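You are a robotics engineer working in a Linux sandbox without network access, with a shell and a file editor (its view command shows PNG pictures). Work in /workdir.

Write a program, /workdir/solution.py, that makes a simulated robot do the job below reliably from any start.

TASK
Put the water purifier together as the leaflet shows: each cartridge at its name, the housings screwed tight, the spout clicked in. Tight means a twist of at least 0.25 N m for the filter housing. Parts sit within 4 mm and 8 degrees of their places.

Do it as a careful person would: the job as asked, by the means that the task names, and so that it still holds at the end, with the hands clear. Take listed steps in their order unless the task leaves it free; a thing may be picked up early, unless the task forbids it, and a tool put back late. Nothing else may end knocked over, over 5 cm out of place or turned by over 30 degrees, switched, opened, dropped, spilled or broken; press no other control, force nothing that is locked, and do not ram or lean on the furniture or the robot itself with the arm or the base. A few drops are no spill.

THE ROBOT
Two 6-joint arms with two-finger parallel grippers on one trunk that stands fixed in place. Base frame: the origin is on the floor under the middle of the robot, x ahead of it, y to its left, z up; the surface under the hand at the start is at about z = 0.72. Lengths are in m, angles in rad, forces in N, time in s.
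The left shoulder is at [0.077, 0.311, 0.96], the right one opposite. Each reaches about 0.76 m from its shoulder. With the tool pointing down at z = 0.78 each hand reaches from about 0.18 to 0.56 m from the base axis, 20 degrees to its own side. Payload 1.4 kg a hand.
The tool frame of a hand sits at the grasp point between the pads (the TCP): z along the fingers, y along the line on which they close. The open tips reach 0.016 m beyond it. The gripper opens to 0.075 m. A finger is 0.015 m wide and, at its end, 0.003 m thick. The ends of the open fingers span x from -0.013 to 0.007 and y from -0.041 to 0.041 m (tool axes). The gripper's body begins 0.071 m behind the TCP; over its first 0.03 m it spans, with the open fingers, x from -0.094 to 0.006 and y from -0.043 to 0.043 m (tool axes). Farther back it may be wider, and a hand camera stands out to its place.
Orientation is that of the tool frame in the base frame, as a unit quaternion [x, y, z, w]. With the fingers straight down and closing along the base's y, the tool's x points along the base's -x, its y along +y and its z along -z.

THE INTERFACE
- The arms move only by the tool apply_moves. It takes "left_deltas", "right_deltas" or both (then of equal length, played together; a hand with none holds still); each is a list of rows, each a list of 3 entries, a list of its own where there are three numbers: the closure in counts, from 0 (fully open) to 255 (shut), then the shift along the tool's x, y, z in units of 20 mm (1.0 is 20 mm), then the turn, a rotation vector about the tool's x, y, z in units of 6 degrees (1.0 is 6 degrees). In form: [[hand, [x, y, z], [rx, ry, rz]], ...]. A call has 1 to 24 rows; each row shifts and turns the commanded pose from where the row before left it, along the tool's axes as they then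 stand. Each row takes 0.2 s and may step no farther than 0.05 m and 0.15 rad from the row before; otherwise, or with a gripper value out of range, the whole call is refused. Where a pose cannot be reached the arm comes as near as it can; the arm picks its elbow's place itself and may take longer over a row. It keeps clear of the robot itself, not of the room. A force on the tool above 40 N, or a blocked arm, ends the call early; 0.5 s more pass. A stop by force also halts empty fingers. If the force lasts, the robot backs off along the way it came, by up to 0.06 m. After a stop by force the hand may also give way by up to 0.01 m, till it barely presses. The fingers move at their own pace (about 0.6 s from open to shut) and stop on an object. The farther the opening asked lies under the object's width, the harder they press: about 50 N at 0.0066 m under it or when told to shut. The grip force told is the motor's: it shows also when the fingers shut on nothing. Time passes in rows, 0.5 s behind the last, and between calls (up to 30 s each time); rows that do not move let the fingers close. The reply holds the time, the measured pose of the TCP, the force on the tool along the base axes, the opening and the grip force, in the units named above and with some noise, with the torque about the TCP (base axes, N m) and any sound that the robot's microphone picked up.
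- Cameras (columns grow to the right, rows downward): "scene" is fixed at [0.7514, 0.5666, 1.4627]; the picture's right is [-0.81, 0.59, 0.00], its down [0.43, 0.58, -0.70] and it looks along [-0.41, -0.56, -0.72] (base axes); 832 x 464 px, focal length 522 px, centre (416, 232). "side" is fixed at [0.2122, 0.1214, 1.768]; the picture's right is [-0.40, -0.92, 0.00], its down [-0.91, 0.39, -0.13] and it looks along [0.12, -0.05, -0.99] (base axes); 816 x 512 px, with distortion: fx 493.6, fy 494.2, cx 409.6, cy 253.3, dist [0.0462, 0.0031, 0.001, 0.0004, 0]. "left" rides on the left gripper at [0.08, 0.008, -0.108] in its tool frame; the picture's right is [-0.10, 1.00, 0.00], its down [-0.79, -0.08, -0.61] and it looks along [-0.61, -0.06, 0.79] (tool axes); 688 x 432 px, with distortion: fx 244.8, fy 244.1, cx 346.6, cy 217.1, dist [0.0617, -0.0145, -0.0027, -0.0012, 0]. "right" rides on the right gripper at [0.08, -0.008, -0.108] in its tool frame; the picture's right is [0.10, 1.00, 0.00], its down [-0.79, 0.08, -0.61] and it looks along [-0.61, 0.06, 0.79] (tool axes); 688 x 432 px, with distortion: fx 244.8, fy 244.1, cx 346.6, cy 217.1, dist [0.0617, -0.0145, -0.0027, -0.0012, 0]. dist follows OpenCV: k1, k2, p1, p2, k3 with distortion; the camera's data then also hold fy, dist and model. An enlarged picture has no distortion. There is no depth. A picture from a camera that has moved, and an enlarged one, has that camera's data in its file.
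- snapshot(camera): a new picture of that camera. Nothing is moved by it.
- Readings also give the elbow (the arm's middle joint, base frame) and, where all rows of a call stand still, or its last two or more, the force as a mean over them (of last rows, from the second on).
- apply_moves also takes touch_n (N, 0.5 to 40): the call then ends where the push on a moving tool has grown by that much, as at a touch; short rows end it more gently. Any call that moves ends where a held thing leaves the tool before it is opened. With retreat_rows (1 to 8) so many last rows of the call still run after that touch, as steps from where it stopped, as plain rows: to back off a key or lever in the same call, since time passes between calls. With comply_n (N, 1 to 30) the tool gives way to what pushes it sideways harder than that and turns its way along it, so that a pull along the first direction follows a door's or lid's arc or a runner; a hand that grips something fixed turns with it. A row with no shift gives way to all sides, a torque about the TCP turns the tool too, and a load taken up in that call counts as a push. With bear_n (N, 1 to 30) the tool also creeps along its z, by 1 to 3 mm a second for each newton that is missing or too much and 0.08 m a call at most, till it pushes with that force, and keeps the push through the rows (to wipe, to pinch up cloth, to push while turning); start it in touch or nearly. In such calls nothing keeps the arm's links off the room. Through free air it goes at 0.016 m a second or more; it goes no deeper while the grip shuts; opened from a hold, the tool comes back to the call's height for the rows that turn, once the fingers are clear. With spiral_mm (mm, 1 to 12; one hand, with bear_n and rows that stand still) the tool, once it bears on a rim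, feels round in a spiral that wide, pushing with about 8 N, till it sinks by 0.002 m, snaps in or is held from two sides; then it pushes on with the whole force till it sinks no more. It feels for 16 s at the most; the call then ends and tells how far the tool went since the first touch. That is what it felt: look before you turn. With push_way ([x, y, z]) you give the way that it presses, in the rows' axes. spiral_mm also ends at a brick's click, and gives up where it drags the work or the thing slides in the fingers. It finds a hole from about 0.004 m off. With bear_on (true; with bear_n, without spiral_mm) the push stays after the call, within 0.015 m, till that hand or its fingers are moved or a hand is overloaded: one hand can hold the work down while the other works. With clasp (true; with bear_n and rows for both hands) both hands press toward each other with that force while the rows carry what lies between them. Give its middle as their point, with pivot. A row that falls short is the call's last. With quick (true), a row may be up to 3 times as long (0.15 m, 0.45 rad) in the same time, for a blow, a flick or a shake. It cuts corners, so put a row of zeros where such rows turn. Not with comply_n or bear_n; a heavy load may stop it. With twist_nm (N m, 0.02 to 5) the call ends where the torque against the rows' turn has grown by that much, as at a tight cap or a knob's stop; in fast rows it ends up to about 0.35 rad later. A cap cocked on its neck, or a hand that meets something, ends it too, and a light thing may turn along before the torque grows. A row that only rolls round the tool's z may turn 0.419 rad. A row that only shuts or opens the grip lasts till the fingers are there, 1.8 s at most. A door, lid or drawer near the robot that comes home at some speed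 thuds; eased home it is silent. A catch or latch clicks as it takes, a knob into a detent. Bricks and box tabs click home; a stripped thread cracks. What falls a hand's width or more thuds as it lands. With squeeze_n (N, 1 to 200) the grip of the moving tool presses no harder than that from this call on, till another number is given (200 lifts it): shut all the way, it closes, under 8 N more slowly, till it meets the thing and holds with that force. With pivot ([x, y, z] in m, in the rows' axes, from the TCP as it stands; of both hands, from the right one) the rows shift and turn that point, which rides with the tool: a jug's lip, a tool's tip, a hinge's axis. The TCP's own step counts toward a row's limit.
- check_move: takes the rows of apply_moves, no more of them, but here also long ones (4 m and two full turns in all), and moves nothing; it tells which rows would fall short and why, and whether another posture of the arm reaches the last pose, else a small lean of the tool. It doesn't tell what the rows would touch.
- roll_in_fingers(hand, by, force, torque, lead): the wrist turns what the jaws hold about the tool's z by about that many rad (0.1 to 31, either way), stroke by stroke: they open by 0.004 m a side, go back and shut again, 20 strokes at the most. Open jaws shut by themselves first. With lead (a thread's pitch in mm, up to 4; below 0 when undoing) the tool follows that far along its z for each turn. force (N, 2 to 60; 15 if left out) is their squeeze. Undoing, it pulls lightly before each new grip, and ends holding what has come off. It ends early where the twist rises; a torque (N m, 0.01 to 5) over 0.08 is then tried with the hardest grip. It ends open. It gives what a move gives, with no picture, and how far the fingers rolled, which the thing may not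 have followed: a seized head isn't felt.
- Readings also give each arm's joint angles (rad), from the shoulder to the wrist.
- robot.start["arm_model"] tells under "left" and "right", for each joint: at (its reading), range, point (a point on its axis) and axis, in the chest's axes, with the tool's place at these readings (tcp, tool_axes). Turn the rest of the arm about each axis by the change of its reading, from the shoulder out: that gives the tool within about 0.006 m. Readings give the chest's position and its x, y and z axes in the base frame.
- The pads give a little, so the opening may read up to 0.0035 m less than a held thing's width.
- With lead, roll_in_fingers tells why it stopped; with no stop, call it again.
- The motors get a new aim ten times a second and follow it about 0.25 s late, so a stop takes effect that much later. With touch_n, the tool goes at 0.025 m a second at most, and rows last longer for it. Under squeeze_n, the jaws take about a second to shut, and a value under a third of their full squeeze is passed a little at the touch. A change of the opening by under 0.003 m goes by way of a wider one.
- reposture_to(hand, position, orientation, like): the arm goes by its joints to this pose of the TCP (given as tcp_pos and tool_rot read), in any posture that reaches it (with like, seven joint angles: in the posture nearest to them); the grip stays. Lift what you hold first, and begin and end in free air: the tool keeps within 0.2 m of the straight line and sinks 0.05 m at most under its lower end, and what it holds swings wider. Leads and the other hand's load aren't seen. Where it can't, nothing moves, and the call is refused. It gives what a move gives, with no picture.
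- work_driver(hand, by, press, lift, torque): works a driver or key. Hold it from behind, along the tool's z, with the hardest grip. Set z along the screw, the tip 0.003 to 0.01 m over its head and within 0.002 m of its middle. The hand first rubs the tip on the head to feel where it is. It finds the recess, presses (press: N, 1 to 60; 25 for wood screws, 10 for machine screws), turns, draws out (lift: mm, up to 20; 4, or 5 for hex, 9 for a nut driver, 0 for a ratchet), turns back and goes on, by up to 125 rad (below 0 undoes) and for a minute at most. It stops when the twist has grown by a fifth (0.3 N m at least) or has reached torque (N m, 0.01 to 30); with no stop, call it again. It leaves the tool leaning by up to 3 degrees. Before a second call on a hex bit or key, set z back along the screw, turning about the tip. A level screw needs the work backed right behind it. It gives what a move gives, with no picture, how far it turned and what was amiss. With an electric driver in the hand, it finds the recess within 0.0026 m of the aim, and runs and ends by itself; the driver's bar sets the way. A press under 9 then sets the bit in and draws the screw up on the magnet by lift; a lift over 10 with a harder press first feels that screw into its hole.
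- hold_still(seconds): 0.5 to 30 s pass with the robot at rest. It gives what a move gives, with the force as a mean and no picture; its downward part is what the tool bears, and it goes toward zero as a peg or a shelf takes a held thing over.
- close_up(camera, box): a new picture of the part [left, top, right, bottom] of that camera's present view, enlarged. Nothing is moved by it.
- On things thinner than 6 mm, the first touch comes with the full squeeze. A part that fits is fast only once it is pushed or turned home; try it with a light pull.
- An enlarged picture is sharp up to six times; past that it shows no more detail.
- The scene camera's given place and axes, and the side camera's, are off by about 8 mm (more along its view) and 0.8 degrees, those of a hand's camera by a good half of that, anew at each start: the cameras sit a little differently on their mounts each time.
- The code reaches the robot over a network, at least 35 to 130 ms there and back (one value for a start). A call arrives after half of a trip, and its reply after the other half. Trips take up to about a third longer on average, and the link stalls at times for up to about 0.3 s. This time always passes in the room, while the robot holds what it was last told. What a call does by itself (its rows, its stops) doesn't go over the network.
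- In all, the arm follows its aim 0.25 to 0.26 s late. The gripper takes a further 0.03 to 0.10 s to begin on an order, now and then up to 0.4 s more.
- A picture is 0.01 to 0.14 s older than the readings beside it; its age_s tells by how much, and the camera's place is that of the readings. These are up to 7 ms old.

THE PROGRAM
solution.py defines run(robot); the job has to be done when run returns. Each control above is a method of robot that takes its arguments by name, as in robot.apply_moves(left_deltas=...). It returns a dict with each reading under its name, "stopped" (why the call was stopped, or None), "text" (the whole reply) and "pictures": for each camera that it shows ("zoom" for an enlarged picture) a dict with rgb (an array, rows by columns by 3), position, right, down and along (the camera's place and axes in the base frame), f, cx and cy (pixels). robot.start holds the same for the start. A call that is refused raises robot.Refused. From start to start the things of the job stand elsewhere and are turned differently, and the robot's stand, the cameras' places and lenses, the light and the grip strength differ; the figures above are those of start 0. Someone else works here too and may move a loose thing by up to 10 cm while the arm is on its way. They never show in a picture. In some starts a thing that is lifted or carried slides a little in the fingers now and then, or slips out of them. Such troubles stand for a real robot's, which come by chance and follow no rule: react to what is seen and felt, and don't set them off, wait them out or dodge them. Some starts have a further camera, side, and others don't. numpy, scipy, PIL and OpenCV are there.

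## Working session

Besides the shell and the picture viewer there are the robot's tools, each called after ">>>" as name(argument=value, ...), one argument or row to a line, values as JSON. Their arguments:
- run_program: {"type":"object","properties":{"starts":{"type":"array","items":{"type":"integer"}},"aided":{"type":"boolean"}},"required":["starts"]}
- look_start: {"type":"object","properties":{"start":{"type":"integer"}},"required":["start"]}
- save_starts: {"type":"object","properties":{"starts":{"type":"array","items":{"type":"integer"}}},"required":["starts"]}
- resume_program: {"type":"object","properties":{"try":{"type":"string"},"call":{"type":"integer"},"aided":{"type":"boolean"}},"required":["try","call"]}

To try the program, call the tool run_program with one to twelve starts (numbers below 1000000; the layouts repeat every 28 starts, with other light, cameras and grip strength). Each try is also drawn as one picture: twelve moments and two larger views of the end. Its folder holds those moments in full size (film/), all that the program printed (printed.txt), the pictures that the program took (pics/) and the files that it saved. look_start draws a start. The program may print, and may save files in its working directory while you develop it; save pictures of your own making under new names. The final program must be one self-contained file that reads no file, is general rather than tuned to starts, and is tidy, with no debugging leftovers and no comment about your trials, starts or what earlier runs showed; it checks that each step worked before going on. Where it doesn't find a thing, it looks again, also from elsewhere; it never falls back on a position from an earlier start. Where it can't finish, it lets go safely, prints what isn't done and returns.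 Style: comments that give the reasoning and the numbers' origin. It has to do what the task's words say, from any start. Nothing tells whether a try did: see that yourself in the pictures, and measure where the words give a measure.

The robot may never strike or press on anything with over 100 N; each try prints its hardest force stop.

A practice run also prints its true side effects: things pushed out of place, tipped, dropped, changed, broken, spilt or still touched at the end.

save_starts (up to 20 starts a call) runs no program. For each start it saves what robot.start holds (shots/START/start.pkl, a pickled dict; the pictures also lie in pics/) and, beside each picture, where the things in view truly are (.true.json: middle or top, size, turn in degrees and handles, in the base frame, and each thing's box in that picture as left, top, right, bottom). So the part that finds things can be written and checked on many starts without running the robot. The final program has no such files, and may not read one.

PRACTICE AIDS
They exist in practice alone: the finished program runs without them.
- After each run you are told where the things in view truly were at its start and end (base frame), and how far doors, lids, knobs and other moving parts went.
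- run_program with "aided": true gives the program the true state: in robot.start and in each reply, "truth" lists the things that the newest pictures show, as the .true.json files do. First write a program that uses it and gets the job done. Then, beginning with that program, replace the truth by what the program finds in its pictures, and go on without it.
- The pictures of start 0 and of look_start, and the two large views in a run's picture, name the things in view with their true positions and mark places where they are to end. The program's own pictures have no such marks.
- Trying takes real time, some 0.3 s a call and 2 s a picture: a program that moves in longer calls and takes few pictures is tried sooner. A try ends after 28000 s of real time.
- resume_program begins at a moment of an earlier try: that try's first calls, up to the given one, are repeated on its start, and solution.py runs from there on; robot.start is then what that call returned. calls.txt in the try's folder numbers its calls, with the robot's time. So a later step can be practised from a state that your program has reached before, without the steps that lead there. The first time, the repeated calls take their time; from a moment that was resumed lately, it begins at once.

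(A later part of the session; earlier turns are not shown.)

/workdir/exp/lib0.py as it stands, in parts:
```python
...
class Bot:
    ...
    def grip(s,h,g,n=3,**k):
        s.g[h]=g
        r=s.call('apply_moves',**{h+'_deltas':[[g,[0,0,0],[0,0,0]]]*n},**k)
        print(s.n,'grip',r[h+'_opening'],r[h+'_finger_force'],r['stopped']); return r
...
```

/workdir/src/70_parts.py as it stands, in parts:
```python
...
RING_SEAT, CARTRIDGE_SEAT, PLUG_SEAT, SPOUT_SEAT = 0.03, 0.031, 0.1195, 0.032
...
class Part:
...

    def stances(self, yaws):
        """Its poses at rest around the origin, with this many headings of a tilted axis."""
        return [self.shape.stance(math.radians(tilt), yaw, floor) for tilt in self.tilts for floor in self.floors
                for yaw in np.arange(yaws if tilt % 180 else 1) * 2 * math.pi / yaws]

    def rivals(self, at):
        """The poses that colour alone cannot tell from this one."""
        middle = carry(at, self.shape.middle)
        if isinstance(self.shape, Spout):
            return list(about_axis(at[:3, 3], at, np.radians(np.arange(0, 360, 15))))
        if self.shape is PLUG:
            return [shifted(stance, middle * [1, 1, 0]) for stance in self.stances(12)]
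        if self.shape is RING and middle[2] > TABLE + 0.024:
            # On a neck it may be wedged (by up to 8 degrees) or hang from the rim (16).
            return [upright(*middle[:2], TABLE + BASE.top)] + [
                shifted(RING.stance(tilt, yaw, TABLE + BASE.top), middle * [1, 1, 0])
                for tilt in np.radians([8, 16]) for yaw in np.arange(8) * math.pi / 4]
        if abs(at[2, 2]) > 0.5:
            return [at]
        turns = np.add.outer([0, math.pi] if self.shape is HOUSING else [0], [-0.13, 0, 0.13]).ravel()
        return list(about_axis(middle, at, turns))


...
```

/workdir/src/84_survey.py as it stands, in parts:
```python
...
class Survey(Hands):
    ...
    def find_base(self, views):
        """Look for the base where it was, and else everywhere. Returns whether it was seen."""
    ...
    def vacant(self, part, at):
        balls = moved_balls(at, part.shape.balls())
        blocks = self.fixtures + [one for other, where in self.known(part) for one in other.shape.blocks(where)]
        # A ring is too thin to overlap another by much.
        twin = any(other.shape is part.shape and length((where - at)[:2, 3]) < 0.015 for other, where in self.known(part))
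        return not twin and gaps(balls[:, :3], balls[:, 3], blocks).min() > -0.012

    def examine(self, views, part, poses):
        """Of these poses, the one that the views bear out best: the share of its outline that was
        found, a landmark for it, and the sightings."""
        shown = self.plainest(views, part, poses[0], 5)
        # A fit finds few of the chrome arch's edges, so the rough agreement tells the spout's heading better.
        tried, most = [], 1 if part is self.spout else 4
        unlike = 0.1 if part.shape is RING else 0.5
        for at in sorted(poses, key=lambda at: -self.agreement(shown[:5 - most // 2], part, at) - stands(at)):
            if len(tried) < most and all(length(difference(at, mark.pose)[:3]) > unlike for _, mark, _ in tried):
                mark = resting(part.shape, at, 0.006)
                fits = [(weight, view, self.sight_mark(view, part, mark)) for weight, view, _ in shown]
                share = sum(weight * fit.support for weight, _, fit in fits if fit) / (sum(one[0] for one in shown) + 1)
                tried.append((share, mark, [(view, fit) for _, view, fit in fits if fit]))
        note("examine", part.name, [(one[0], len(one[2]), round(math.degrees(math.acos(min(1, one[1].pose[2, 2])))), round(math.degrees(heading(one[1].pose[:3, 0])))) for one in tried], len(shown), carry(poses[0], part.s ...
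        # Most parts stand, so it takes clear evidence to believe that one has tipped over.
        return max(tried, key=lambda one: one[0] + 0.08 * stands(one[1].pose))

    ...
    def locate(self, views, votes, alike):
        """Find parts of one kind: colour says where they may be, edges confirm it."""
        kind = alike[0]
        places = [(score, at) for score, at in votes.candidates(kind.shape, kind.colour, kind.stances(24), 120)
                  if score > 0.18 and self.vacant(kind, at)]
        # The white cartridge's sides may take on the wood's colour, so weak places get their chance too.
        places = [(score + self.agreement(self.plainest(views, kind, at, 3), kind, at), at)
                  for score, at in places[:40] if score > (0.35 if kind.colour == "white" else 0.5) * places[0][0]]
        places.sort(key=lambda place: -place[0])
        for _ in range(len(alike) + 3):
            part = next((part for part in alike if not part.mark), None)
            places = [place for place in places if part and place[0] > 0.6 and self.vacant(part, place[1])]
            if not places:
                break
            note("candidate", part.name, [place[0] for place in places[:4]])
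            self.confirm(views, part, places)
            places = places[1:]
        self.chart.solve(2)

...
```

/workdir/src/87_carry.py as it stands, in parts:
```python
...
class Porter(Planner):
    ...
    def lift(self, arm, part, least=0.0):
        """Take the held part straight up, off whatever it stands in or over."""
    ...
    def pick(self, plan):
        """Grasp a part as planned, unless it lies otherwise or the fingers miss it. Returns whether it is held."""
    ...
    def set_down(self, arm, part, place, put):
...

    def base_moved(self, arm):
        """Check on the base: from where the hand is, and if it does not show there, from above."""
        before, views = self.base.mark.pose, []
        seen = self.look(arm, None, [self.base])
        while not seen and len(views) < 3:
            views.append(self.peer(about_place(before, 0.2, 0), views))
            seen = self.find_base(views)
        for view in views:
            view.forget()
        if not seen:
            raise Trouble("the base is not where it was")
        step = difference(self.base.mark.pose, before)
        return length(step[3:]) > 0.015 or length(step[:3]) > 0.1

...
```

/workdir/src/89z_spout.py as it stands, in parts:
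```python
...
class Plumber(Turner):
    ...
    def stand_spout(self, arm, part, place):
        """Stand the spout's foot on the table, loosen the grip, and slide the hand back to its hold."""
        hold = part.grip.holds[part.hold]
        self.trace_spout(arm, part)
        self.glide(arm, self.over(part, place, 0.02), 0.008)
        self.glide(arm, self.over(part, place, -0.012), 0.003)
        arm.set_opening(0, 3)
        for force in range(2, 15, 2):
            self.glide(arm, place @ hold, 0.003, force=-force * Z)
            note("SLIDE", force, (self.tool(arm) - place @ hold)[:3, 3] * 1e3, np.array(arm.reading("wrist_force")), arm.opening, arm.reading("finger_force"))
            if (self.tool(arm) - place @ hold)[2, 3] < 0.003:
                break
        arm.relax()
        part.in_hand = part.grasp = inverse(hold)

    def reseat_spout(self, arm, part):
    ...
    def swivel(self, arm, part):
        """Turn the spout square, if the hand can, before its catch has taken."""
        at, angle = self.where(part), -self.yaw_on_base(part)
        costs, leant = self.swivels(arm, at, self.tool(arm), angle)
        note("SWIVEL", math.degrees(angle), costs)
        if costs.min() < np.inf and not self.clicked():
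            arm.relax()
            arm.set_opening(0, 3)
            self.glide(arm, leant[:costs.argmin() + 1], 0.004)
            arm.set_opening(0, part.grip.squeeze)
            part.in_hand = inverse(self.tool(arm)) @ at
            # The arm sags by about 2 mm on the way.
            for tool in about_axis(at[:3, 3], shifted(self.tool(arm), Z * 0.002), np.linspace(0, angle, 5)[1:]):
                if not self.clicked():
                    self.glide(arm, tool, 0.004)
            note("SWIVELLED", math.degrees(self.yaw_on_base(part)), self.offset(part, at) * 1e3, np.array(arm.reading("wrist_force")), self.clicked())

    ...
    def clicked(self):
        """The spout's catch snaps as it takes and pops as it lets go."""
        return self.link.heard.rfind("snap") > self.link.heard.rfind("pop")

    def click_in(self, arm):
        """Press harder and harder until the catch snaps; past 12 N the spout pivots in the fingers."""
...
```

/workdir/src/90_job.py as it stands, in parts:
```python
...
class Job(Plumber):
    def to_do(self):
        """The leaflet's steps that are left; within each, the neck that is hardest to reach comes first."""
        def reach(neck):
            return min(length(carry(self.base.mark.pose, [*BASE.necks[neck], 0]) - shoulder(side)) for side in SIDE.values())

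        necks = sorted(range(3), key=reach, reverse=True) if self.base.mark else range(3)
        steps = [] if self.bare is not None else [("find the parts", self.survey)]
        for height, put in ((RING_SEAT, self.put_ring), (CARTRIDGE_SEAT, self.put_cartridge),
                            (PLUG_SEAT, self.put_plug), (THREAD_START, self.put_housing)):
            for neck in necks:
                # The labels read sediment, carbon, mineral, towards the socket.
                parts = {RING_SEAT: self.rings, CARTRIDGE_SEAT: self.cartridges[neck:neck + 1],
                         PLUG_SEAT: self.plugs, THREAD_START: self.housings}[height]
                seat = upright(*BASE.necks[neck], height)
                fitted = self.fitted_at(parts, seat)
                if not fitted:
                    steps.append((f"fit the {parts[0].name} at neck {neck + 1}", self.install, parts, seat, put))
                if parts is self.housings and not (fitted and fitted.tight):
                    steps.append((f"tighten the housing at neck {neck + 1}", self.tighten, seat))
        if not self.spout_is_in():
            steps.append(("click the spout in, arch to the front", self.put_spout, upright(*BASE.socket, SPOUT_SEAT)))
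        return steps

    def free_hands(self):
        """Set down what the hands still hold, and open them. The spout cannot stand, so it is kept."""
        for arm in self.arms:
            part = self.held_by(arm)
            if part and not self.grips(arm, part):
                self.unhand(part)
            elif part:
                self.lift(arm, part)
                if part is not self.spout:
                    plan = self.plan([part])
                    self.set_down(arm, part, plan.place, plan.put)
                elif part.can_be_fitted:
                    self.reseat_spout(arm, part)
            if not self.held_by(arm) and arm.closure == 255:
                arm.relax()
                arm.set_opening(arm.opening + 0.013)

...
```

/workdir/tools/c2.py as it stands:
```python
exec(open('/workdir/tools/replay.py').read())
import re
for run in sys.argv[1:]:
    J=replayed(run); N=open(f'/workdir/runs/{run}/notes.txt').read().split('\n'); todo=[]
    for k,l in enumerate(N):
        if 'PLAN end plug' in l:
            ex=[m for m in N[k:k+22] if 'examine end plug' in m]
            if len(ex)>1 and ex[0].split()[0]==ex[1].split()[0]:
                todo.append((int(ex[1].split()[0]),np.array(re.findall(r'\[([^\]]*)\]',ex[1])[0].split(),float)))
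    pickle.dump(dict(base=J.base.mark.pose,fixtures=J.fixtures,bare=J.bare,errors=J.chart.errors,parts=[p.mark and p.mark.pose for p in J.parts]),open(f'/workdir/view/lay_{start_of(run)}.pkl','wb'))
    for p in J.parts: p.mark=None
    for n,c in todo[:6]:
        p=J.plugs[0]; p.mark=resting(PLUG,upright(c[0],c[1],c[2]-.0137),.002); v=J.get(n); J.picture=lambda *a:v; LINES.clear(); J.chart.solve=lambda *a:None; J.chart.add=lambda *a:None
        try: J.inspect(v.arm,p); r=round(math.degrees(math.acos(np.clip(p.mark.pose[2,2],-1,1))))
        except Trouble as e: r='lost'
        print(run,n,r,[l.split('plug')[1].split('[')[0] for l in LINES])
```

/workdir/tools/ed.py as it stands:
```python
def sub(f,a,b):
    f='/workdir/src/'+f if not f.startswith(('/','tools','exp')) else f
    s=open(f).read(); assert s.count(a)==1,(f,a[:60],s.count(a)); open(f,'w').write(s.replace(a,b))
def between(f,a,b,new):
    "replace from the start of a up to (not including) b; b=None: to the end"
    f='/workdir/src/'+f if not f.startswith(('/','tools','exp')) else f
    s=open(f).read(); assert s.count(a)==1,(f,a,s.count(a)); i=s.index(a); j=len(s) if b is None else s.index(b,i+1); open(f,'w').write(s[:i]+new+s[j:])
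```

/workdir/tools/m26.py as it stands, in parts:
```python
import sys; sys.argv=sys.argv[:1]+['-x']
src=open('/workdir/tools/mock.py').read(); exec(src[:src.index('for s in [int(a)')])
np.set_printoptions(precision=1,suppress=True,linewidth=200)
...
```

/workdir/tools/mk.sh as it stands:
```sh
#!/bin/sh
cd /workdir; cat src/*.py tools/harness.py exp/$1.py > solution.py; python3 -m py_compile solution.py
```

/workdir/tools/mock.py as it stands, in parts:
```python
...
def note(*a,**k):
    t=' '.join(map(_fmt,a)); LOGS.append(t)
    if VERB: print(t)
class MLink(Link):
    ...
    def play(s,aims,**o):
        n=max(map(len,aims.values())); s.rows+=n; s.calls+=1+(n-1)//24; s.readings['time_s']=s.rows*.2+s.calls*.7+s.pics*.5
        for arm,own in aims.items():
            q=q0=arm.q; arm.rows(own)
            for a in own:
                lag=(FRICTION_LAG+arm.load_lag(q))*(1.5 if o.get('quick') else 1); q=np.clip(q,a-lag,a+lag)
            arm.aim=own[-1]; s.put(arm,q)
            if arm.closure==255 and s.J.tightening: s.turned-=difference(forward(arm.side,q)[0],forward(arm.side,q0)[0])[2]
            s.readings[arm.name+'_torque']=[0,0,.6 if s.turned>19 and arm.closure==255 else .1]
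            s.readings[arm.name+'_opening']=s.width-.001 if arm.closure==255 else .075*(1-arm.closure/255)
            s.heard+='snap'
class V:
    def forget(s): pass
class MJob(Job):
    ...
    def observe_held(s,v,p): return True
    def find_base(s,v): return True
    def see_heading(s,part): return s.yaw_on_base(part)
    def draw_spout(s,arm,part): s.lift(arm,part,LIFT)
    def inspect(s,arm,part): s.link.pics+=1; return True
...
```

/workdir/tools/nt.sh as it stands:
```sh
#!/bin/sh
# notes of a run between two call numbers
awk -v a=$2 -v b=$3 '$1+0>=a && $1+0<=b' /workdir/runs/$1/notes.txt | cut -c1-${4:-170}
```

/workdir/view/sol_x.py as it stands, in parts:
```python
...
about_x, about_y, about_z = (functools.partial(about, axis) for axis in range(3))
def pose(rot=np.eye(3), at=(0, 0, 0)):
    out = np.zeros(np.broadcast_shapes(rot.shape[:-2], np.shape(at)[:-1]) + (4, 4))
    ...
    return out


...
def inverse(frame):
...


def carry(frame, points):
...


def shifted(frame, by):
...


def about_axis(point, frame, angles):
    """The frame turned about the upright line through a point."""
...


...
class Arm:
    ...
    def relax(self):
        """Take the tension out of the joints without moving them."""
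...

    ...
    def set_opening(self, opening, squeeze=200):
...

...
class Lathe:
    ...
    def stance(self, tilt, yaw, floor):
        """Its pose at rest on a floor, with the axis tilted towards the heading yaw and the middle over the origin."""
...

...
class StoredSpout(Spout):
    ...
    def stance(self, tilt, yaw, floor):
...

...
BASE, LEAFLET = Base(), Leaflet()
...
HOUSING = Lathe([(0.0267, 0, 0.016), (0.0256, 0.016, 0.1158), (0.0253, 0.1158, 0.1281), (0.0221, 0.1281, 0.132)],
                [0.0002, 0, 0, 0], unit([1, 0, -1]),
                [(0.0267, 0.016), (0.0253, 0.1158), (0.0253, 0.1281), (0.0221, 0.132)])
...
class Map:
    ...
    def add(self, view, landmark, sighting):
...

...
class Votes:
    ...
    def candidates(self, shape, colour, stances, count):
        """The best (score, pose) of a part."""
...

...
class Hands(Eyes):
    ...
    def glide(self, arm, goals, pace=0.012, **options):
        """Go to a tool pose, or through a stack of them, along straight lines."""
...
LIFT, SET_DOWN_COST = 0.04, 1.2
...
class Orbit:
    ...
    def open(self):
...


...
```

```bash
cd /workdir && export OMP_NUM_THREADS=1 && python3 - <<'E'
exec(open('tools/ed.py').read())
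f='89z_spout.py'
between(f,'''            arm.relax()
            arm.set_opening(0, 3)
            self.glide(arm, leant''','''            note("SWIVELLED"''','''            # The arm sags by up to 5 mm on the way.
            leant = shifted(leant[:costs.argmin() + 1], Z * 0.003)
            arm.relax()
            arm.set_opening(0, 3)
            self.glide(arm, leant, 0.004)
            arm.set_opening(0, part.grip.squeeze)
            part.in_hand = inverse(self.tool(arm)) @ at
            for tool in about_axis(at[:3, 3], leant[-1], np.linspace(0, angle, 5)[1:]):
                if not self.clicked():
                    self.glide(arm, tool, 0.004)
''')
f='70_parts.py'
sub(f,'''    def stances(self, yaws):
        """Its poses at rest around the origin, with this many headings of a tilted axis."""
        return [self.shape.stance(math.radians(tilt), yaw, floor) for tilt in self.tilts for floor in self.floors''','''    def stances(self, yaws, tilts=None):
        """Its poses at rest around the origin, with this many headings of a tilted axis."""
        return [self.shape.stance(math.radians(tilt), yaw, floor) for tilt in tilts or self.tilts for floor in self.floors''')
sub(f,'''        turns = np.add.outer([0, math.pi] if self.shape is HOUSING''','''        if abs(at[2, 2]) > 0.15 and self.shape is HOUSING:
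            flipped = at @ pose(about_x(math.pi), 2 * HOUSING.middle)
            return [*about_axis(middle, at, [0, -0.13, 0.13]), *about_axis(middle, flipped, [0, -0.13, 0.13])]
        turns = np.add.outer([0, math.pi] if self.shape is HOUSING''')
f='84_survey.py'
sub(f,'''        places = [(score, at) for score, at in votes.candidates(kind.shape, kind.colour, kind.stances(24), 120)
                  if score > 0.18 and self.vacant(kind, at)]
''','''        places = votes.candidates(kind.shape, kind.colour, kind.stances(24), 120)
        if kind in self.cartridges + self.housings:
            # With one end fallen onto the base, which is 0.03 m high, it lies at a slant of about 18 degrees.
            places += [place for place in votes.candidates(kind.shape, kind.colour, kind.stances(24, [72]), 12)
                       if self.lies_on_base(kind, place[1])]
        places = [(score, at) for score, at in sorted(places, key=lambda place: -place[0]) if score > 0.18 and self.vacant(kind, at)]
''')
sub(f,'''    def examine(self, views, part, poses):''','''    def lies_on_base(self, part, at):
        """Whether a long part at this pose has tipped over and has its higher end over the base."""
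        end = carry(inverse(self.base.mark.pose) @ at, Z * part.shape.height * (at[2, 2] > 0))
        return abs(at[2, 2]) < 0.7 and end[2] > BASE.top + 0.01 and (abs(end[:2]) < [BASE.half_length, BASE.half_width]).all()

    def examine(self, views, part, poses):''')
f='90_job.py'
sub(f,'''        for height, put in ((RING_SEAT''','''        steps += [(f"take the fallen {part.name} off the base", self.put_aside, part)
                  for part in self.cartridges + self.housings if part.mark and self.lies_on_base(part, part.mark.pose)]
        for height, put in ((RING_SEAT''')
sub('87_carry.py','''    def base_moved(self, arm):''','''    def put_aside(self, part):
        """Set a part down on the bare table, picking it up first if need be."""
        plan = self.plan([part])
        if not part.holder and self.pick(plan):
            self.lift(plan.arm, part, LIFT)
        if part.holder:
            self.set_down(plan.arm, part, plan.place, plan.put)

    def base_moved(self, arm):''')
sub(f,'''                    plan = self.plan([part])
                    self.set_down(arm, part, plan.place, plan.put)
''','''                    self.put_aside(part)
''')
sub('tools/mock.py',"            s.heard+='snap'\n","")
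sub('tools/mock.py',"    def find_base(s,v): return True\n","    def find_base(s,v): return True\n    def click_in(s,arm): s.link.heard+='snap'\n")
E
sh tools/mk.sh full; (python3 tools/rp.py 038_start26 038_start132 038_start131 | cut -c1-330 & python3 tools/rp.py 038_start130 038_start119 038_start136| cut -c1-330 ; wait); cat tools/rp.py; ls runs | tr '\n' ' ' | tail -c 1500
```

```text
038_start130 seal:0/0/0 seal:0/0/0 seal:0/0/0 sedi:1/0/0 carb:0/-1/0 mine:0/0/0 end :1/0/0 end :0/0/0 end :0/-1/1 hous:0/-1/0 hous:0/-1/0 hous:0/0/0 spou:3/0/0 yaw0 peers 2 tours 1 21
038_start119 seal:1/0/0 seal:2/1/0 seal:1/0/0 sedi:3/0/0 carb:2/-1/0 mine:1/1/0 end :1/1/0 end :3/2/0 end :1/1/0 hous:2/0/0 hous:3/1/0 hous:3/-1/0 spou:6/0/0 yaw0 peers 2 tours 1 20
038_start136 seal:2/0/0 seal:2/0/0 seal:3/1/0 sedi:3/0/0 carb:3/-2/0 mine:5/0/0 end :1/0/0 end :1/1/0 end :4/0/0 hous:2/0/0 hous:1/-1/0 hous:4/-3/0 spou:5/-2/0 yaw0 peers 2 tours 1 18
038_start26 seal:0/0/0 seal:0/0/0 seal:0/0/1 sedi:2/0/0 carb:1/-1/0 mine:0/0/0 end :0/0/0 end :0/0/0 end :1/0/0 hous:0/0/0 hous:1/-1/0 hous:0/0/0 spou:MISSING peers 18 tours 3 93
038_start132 seal:1/1/1 seal:1/0/1 seal:1/-1/0 sedi:2/0/0 carb:2/-1/0 mine:1/2/0 end :0/2/0 end :0/1/0 end :0/2/0 hous:0/-1/0 hous:1/0/0 hous:0/0/0 spou:1/0/0 yaw0 peers 2 tours 1 19
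038_start131 seal:0/1/0 seal:0/0/0 seal:0/2/1 sedi:1/1/0 carb:2/0/0 mine:1/1/1 end :1/2/0 end :0/4/0 end :1/1/0 hous:0/-2/0 hous:0/0/0 hous:1/-4/1 spou:1/-4/0 yaw0 peers 9 tours 2 32
exec(open('/workdir/tools/replay.py').read())
for run in [a for a in sys.argv[1:] if a[0]!='-']:
    LINES.clear(); t=time.time(); J=replayed(run)
    print(run,judge(J,start_of(run)),'peers',sum(l.startswith('PEER') for l in LINES),'tours',J.tours,round(time.time()-t))
    for a in sys.argv[1:]:
        if a[0]=='-': print('\n'.join(l[:170] for l in LINES if a[1:] in l or 'tour' in l))
023_start6 023_start7 024_start0 024_start11 024_start6 024_start7 025_start29 025_start30 025_start31 025_start32 025_start34 025_start35 025_start36 025_start37 025_start38 025_start39 025_start40 025_start41 026_start0 026_start11 026_start5 026_start6 027_start0 028_start0 028_start1 028_start10 028_start12 028_start2 028_start3 028_start4 028_start5 028_start7 028_start8 029_start0 029_start1 029_start10 029_start2 029_start3 029_start5 029_start8 029_start9 030_start0 030_start1 030_start10 030_start11 030_start12 030_start2 030_start3 030_start4 030_start5 030_start7 030_start8 030_start9 031_start28 031_start29 031_start30 031_start31 031_start32 031_start33 031_start34 031_start36 031_start37 031_start38 031_start39 031_start41 032_start30 032_start31 032_start34 032_start38 032_start41 032_start56 032_start57 032_start60 032_start61 032_start67 032_start68 032_start91 033_start38 033_start60 033_start62 033_start64 033_start65 033_start66 034_start60 034_start62 034_start64 034_start66 035_start14 035_start15 035_start16 035_start17 035_start18 035_start19 035_start20 035_start21 035_start22 035_start23 035_start24 035_start25 037_start15 037_start19 037_start20 037_start22 037_start24 037_start6 038_start114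 038_start119 038_start126 038_start127 038_start129 038_start130 038_start131 038_start132 038_start133 038_start136 038_start26 038_start27 040_start16 040_start26 040_start44 040_start54 040_start82 041_start16 041_start26 041_start44 041_start54 041_start82 
```

```bash
cd /workdir && grep -n "TROUBLE" runs/038_start{127,133,132,129,130}/notes.txt | cut -c1-150; sh tools/nt.sh 038_start26 802 805 170; grep "examine end plug\|PLAN end plug" runs/038_start26/notes.txt | cut -c1-170 | tail -22; grep "examine end plug\|PLAN end plug\|TROUBLE\|gripped end\|set down end" runs/038_start133/notes.txt | cut -c1-170 | tail -60
```

```text
runs/038_start127/notes.txt:914:771 TROUBLE the housing does not come to rest over its place
runs/038_start133/notes.txt:443:259 TROUBLE the end plug is not where it was
runs/038_start133/notes.txt:920:604 TROUBLE the end plug does not go in
runs/038_start133/notes.txt:1050:711 TROUBLE the end plug is not where it was
runs/038_start132/notes.txt:402:211 TROUBLE the seal ring does not sit right
runs/038_start132/notes.txt:496:302 TROUBLE the sediment cartridge has slipped in the fingers
runs/038_start129/notes.txt:743:580 TROUBLE the housing is not where it was
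runs/038_start129/notes.txt:823:633 TROUBLE stopped in row 8 (right hand): the held thing left the tool; the commanded pose is now the measured one
runs/038_start130/notes.txt:289:127 TROUBLE the mineral cartridge is not where it was
runs/038_start130/notes.txt:607:239 TROUBLE the carbon cartridge has slipped in the fingers
802 observe base (0.85 96)
802   surprise 1.9 shift [ 0.696  0.226 -0.995]
802 observe end plug (0.91 146)
802 examine end plug ((0.9067 1 0 -8)) 1 [ 0.389 -0.008  0.854] [ 0. -0.  1.]
802 SITS end plug [ 1.4 -1.  -1.7] [-0.502  0.581] -4.194
802 SITS end plug [ 1.4 -1.  -1.7] [-0.502  0.581] -4.194
802 wall 1165 robot 1024
802 ===== fit the end plug at neck 1 1150
802 PLAN end plug 0.36 left 10 True [0.306 0.004 0.84 ] 0 1 0
802 travel left 1 1 5 [0.384 0.204 0.79 ]
805 observe end plug None
805 observe end plug None
805 observe end plug None
805 observe end plug None
805 examine end plug ((0 0 53 90) (0 0 53 120) (0 0 53 60) (0 0 53 150)) 1 [0.391 0.202 0.737] [0.799 0.    0.602]
805 observe end plug None
805 examine end plug ((0 0 0 4)) 1 [0.391 0.202 0.734] [0.006 0.009 1.   ]
805 observe end plug None
805 TROUBLE the end plug is not where it was
805 wall 1169 robot 1027
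805 ===== fit the end plug at neck 1 1155
805 travel left 4 4 1 [0.3 0.4 1. ]
445 examine end plug ((0.9998 5 0 0) (0.6728 4 53 -120) (0.609 4 117 0) (0.6841 4 117 -30)) 5 [0.3   0.144 0.738] [0. 0. 1.]
696 PLAN end plug 0.4534 right 20 True [ 0.473 -0.019  0.84 ] 0 1 0
702 examine end plug ((0 0 53 -120) (0 0 53 -150) (0 0 180 180) (0 0 53 -90)) 1 [0.301 0.145 0.737] [0.799 0.    0.602]
702 examine end plug ((0.9387 1 0 1)) 1 [0.301 0.145 0.733] [-0.003 -0.001  1.   ]
736 examine end plug ((0.9381 1 0 -8)) 1 [ 0.473 -0.019  0.853] [-0. -0.  1.]
736 PLAN end plug 0.3396 left 20 True [ 0.389 -0.007  0.84 ] 0 1 0
742 examine end plug ((0 0 180 180) (0 0 117 120) (0 0 53 120) (0 0 117 -150)) 1 [0.455 0.18  0.737] [0.799 0.    0.602]
742 examine end plug ((0.87 1 0 8)) 1 [0.455 0.18  0.733] [0.002 0.002 1.   ]
802 examine end plug ((0.9067 1 0 -8)) 1 [ 0.389 -0.008  0.854] [ 0. -0.  1.]
802 PLAN end plug 0.36 left 10 True [0.306 0.004 0.84 ] 0 1 0
805 examine end plug ((0 0 53 90) (0 0 53 120) (0 0 53 60) (0 0 53 150)) 1 [0.391 0.202 0.737] [0.799 0.    0.602]
805 examine end plug ((0 0 0 4)) 1 [0.391 0.202 0.734] [0.006 0.009 1.   ]
830 examine end plug ((0.4359 3 0 0) (0.9732 5 53 -30) (0.5989 4 180 180) (0.555 4 117 -30)) 5 [0.436 0.152 0.738] [0. 0. 1.]
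833 examine end plug ((0.1837 2 0 0) (0.9944 5 53 -30) (0.9951 5 53 -60) (0.1614 2 53 60)) 5 [0.436 0.152 0.738] [0. 0. 1.]
897 PLAN end plug 1.167 left 40 True [0.306 0.005 0.84 ] 0 1 0
903 examine end plug ((0 0 0 0) (0 0 117 60) (0 0 53 60) (0 0 53 -150)) 1 [0.435 0.152 0.738] [0. 0. 1.]
903 examine end plug ((0.9315 1 48 -55)) 1 [0.435 0.152 0.731] [ 0.544 -0.502  0.673]
936 examine end plug ((0.8593 1 0 -8)) 1 [0.306 0.004 0.854] [ 0. -0.  1.]
954 examine end plug ((0.93 1 0 -8)) 1 [ 0.473 -0.02   0.854] [ 0. -0.  1.]
1081 examine end plug ((0.9997 1 0 -8)) 1 [ 0.39  -0.008  0.854] [ 0. -0.  1.]
1375 examine end plug ((0.9997 1 0 -9)) 1 [0.305 0.008 0.853] [-0. -0.  1.]
1443 examine end plug ((0.9997 1 0 -9)) 1 [0.306 0.008 0.853] [-0. -0.  1.]
259 TROUBLE the end plug is not where it was
280 examine end plug ((0.6804 4 0 0) (0.8218 5 117 -150) (0.8681 5 53 -120) (0.8549 5 53 180)) 5 [0.248 0.36  0.738] [0. 0. 1.]
283 examine end plug ((0.7611 4 0 0) (0.8205 5 53 -90) (0.876 5 53 -60) (0.9223 5 117 -90)) 5 [0.248 0.36  0.738] [0. 0. 1.]
283 examine end plug ((0.9783 3 0 0) (0.9431 3 180 180) (0.8885 3 53 90) (0.3559 1 117 120)) 3 [0.216 0.42  0.738] [0. 0. 1.]
283 examine end plug ((0.4059 3 0 0) (0.9797 5 117 30) (0.7616 5 53 30) (0.4057 3 117 -90)) 5 [0.564 0.372 0.738] [0. 0. 1.]
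285 examine end plug ((0.1595 2 0 0) (0.9524 5 117 30) (0.3596 4 53 30) (0.1641 2 53 150)) 5 [0.564 0.372 0.738] [0. 0. 1.]
288 PLAN end plug 0.6953 left 10 True [ 0.264 -0.011  0.84 ] 0 1 0
294 examine end plug ((0 0 117 180) (0 0 117 120) (0.7221 1 117 150) (0.7498 1 180 180)) 1 [0.214 0.421 0.737] [0.799 0.    0.602]
294 examine end plug ((0.8535 1 0 -7)) 1 [0.214 0.421 0.733] [-0.003 -0.004  1.   ]
297 gripped end plug 0.0138 16.6
327 examine end plug ((0.9386 1 0 -125)) 1 [ 0.264 -0.011  0.853] [0. 0. 1.]
327 PLAN end plug 2.892 left 90 False [ 0.492 -0.029  0.725] 35 0.6018 0
331 examine end plug ((0 0 0 0) (0.9997 1 180 180) (0 0 53 90) (0 0 53 150)) 1 [0.245 0.356 0.738] [0. 0. 1.]
331 examine end plug ((0 0 119 -83)) 1 [0.245 0.356 0.741] [-0.217  0.851 -0.478]
331 PLAN end plug 3.951 left -80 False [0.476 0.028 0.725] -10 0.6018 0
335 examine end plug ((0 0 0 0) (0.7057 1 180 180) (0 0 53 -90) (0 0 53 150)) 1 [0.565 0.371 0.738] [0. 0. 1.]
335 examine end plug ((0.9234 1 117 29)) 1 [0.565 0.371 0.733] [-0.781 -0.428 -0.455]
339 gripped end plug 0.0265 16
345 set down end plug [ 0.616 -0.581 -0.982] [-8.4  2.3  3.6]
348 PLAN end plug 0.8539 left 30 True [0.312 0.058 0.84 ] 0 1 0
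354 examine end plug ((0 0 0 0) (0 0 53 -30) (0 0 53 120) (0 0 117 60)) 1 [0.468 0.019 0.738] [0. 0. 1.]
354 examine end plug ((0 0 53 -122)) 1 [0.468 0.019 0.733] [-0.562 -0.564  0.605]
362 gripped end plug 0 43.5
364 PLAN end plug 1.122 right 0 True [0.311 0.058 0.84 ] 0 1 0
371 examine end plug ((0 0 0 0) (0.908 1 53 0) (0.8736 1 53 -30) (0 0 117 60)) 1 [0.471 0.02  0.738] [0. 0. 1.]
371 examine end plug ((0 0 48 -124)) 1 [0.471 0.02  0.731] [-0.496 -0.557  0.666]
371 PLAN end plug 2.221 left 60 True [0.311 0.058 0.84 ] 0 1 0
375 examine end plug ((0 0 0 0) (0 0 53 -150) (0 0 53 -120) (0 0 53 120)) 1 [0.483 0.037 0.738] [0. 0. 1.]
375 examine end plug ((0.874 1 49 -1)) 1 [0.483 0.037 0.73 ] [ 0.727 -0.181  0.662]
378 gripped end plug 0.0139 17
604 TROUBLE the end plug does not go in
605 PLAN end plug 1.55 left 60 False [0.476 0.072 0.725] 170 0.6018 0
610 set down end plug [ 0.  -0.1 -3.6] [-0.7  1.6  5. ]
613 PLAN end plug 1.459 left 40 True [0.311 0.058 0.84 ] 0 1 0
616 examine end plug ((0 0 0 0) (0 0 117 120) (0 0 53 -90) (0 0 117 180)) 1 [0.485 0.081 0.738] [0. 0. 1.]
616 examine end plug ((0.9058 1 53 64)) 1 [0.485 0.081 0.73 ] [0.562 0.567 0.602]
616 PLAN end plug 1.824 left 50 True [0.311 0.058 0.84 ] 0 1 0
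619 examine end plug ((0 0 0 0) (0 0 117 -90) (0 0 53 120) (0 0 53 150)) 1 [0.485 0.075 0.738] [0. 0. 1.]
619 examine end plug ((0.9331 1 48 57)) 1 [0.485 0.075 0.73 ] [0.677 0.306 0.669]
624 gripped end plug 0.0141 16.7
679 examine end plug ((0.773 1 0 -125)) 1 [0.311 0.058 0.853] [-0.  0.  1.]
684 PLAN end plug 6.113 left 160 False [ 0.492 -0.028  0.739] -145 -0.454 0
688 examine end plug ((0.929 1 0 0) (0 0 53 90) (0 0 53 180) (0 0 53 150)) 1 [0.242 0.354 0.738] [0. 0. 1.]
688 examine end plug ((0.9998 1 175 180)) 1 [0.242 0.354 0.743] [-0.076 -0.058 -0.995]
696 gripped end plug 0.0265 16.2
703 set down end plug [-0.18   0.985 -0.49 ] [-7.5  4.   4. ]
706 PLAN end plug 3.519 right 90 False [0.48  0.053 0.725] -145 0.6018 0
711 examine end plug ((0 0 0 0) (0.6873 1 117 -90) (0 0 53 -30) (0 0 117 0)) 1 [ 0.492 -0.04   0.738] [0. 0. 1.]
711 examine end plug ((0 0 117 29)) 1 [ 0.492 -0.04   0.733] [-0.    -0.891 -0.455]
711 TROUBLE the end plug is not where it was
732 examine end plug ((0.6476 4 0 0) (0.9128 5 53 90) (0.7198 4 117 -120) (0.7796 5 53 -120)) 5 [ 0.488 -0.04   0.738] [0. 0. 1.]
734 examine end plug ((0.3804 4 0 0) (0.9398 5 53 90) (0.2221 2 117 90) (0.4362 4 117 -150)) 5 [ 0.488 -0.04   0.738] [0. 0. 1.]
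737 PLAN end plug 0.9667 left 20 True [0.359 0.128 0.84 ] 0 1 0
743 examine end plug ((0 0 0 0) (0 0 53 180) (0 0 53 -150) (0 0 117 90)) 1 [ 0.493 -0.041  0.738] [0. 0. 1.]
743 examine end plug ((0.8502 1 47 86)) 1 [ 0.493 -0.041  0.73 ] [-0.019  0.73   0.684]
747 gripped end plug 0.0138 17.1
780 examine end plug ((0.9809 1 0 -125)) 1 [0.358 0.128 0.854] [-0.  0.  1.]
782 examine end plug ((0.9997 1 0 -125)) 1 [ 0.263 -0.011  0.854] [-0.  0.  1.]
891 examine end plug ((0.9997 1 0 -125)) 1 [0.311 0.058 0.854] [-0.  0.  1.]
1004 examine end plug ((0.9997 1 0 -125)) 1 [0.358 0.128 0.854] [-0.  0.  1.]
```

```bash
cd /workdir && export OMP_NUM_THREADS=1 && (python3 tools/c2.py 038_start26 >/dev/null; python3 tools/mock.py 26 -v | grep "=====\|PLAN spout\|SWIV\|cpu\|TROUBLE\|Error\|PLAN hous" | cut -c1-120 & python3 tools/mock.py 16 8 38 20; wait); rm -rf src_bak_042; cp -r src src_bak_042; sh tools/mk.sh full
```

```text
The purifier is put together.
16 cpu 10 time 988 rows 3340 calls 389 pics 96
===== find the parts 0
===== take the fallen housing off the base 0
PLAN housing 1.872 left -30 False [0.268 0.236 0.72 ] 8 1 0
===== fit the seal ring at neck 3 32.9
===== fit the seal ring at neck 2 62.2
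===== fit the seal ring at neck 1 88.3
===== fit the mineral cartridge at neck 3 114
===== fit the carbon cartridge at neck 2 147.5
===== fit the sediment cartridge at neck 1 179
===== fit the end plug at neck 3 210.9
===== fit the end plug at neck 2 246.9
===== fit the end plug at neck 1 281.7
===== fit the housing at neck 3 310.6
PLAN housing 0.8231 right 30 True [ 0.472 -0.02   0.76 ] 0 1 0
===== tighten the housing at neck 3 354.8
===== fit the housing at neck 2 545.7
PLAN housing 0.3799 left 20 True [ 0.389 -0.008  0.76 ] 0 1 0
===== tighten the housing at neck 2 590.7
===== fit the housing at neck 1 785.9
PLAN housing 4.746 left -90 False [0.272 0.15  0.747] -82 -0.01222 0
PLAN housing 2.101 left 60 False [0.516 0.124 0.72 ] 8 1 0
PLAN housing 0.2908 left 20 True [0.306 0.004 0.76 ] 0 1 0
===== tighten the housing at neck 1 897.8
===== click the spout in, arch to the front 1075
PLAN spout 4.211 right 30 True [ 0.527 -0.004  0.752] -30 1 0
SWIVEL 30.01 [inf 1.2 0.6 0.6 0.7 0.8]
SWIVELLED -0.0001152 [-0.018 -0.045 -0.02 ] [ 0.2 -0.3  1.3] False
26 cpu 19 time 1135 rows 3874 calls 442 pics 102
    PORCH [inf 1.2 4.1 2.1 inf 2.4]
    PORCH [inf 0.6 inf 1.7 inf 1.7]
    PORCH [4.3 1.2 3.5 2.1 inf 2.4]
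    PLAN spout 3.673 right 30 True [ 0.542 -0.034  0.752] -20 1 0
    plans 13 max cost [(0.6122, 'end'), (0.7822, 'housing'), (3.673, 'spout')] brush [] orbits ['1.388', '1.013', '0.8682']
The purifier is put together.
8 cpu 14 time 1043 rows 3568 calls 401 pics 98
    PORCH [inf 1.1 inf 1.8 inf 2.4]
    PORCH [0.1 0.8 0.9 2.  1.6 1.6]
    PORCH [1.7 1.3 2.9 2.2 2.5 2.6]
    PLAN spout 1.044 right 25 True [ 0.441 -0.029  0.752] 0 1 0
    plans 15 max cost [(1.044, 'spout'), (3.259, 'housing'), (3.515, 'housing')] brush [] orbits ['0.8858', '0.8706', '0.8406']
The purifier is put together.
38 cpu 18 time 1074 rows 3652 calls 420 pics 100
    PORCH [inf 1.2 inf 2.1 inf 2.4]
    PORCH [-0.3  0.6  0.7  1.7  1.   1.5]
    PORCH [-0.1  0.7  1.   1.6  0.9  1.7]
    PLAN spout 3.202 right 25 True [0.491 0.03  0.752] 0 1 0
    plans 16 max cost [(2.466, 'mineral'), (3.202, 'spout'), (5.822, 'housing')] brush [] orbits ['0.9825', '0.8936', '0.8635']
The purifier is put together.
20 cpu 16 time 1134 rows 3778 calls 461 pics 111
    PORCH [0.8 inf 1.6 inf 2.  inf]
    PORCH [0.7 inf 1.6 inf 1.9 inf]
    PORCH [-0.2  inf  0.8  inf  0.9  inf]
    PLAN spout 0.2556 left 20 True [0.53  0.211 0.752] 0 1 0
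    plans 14 max cost [(1.265, 'housing'), (1.69, 'housing'), (2.693, 'housing')] brush [] orbits ['2.352', '2.004', '1.67']
```

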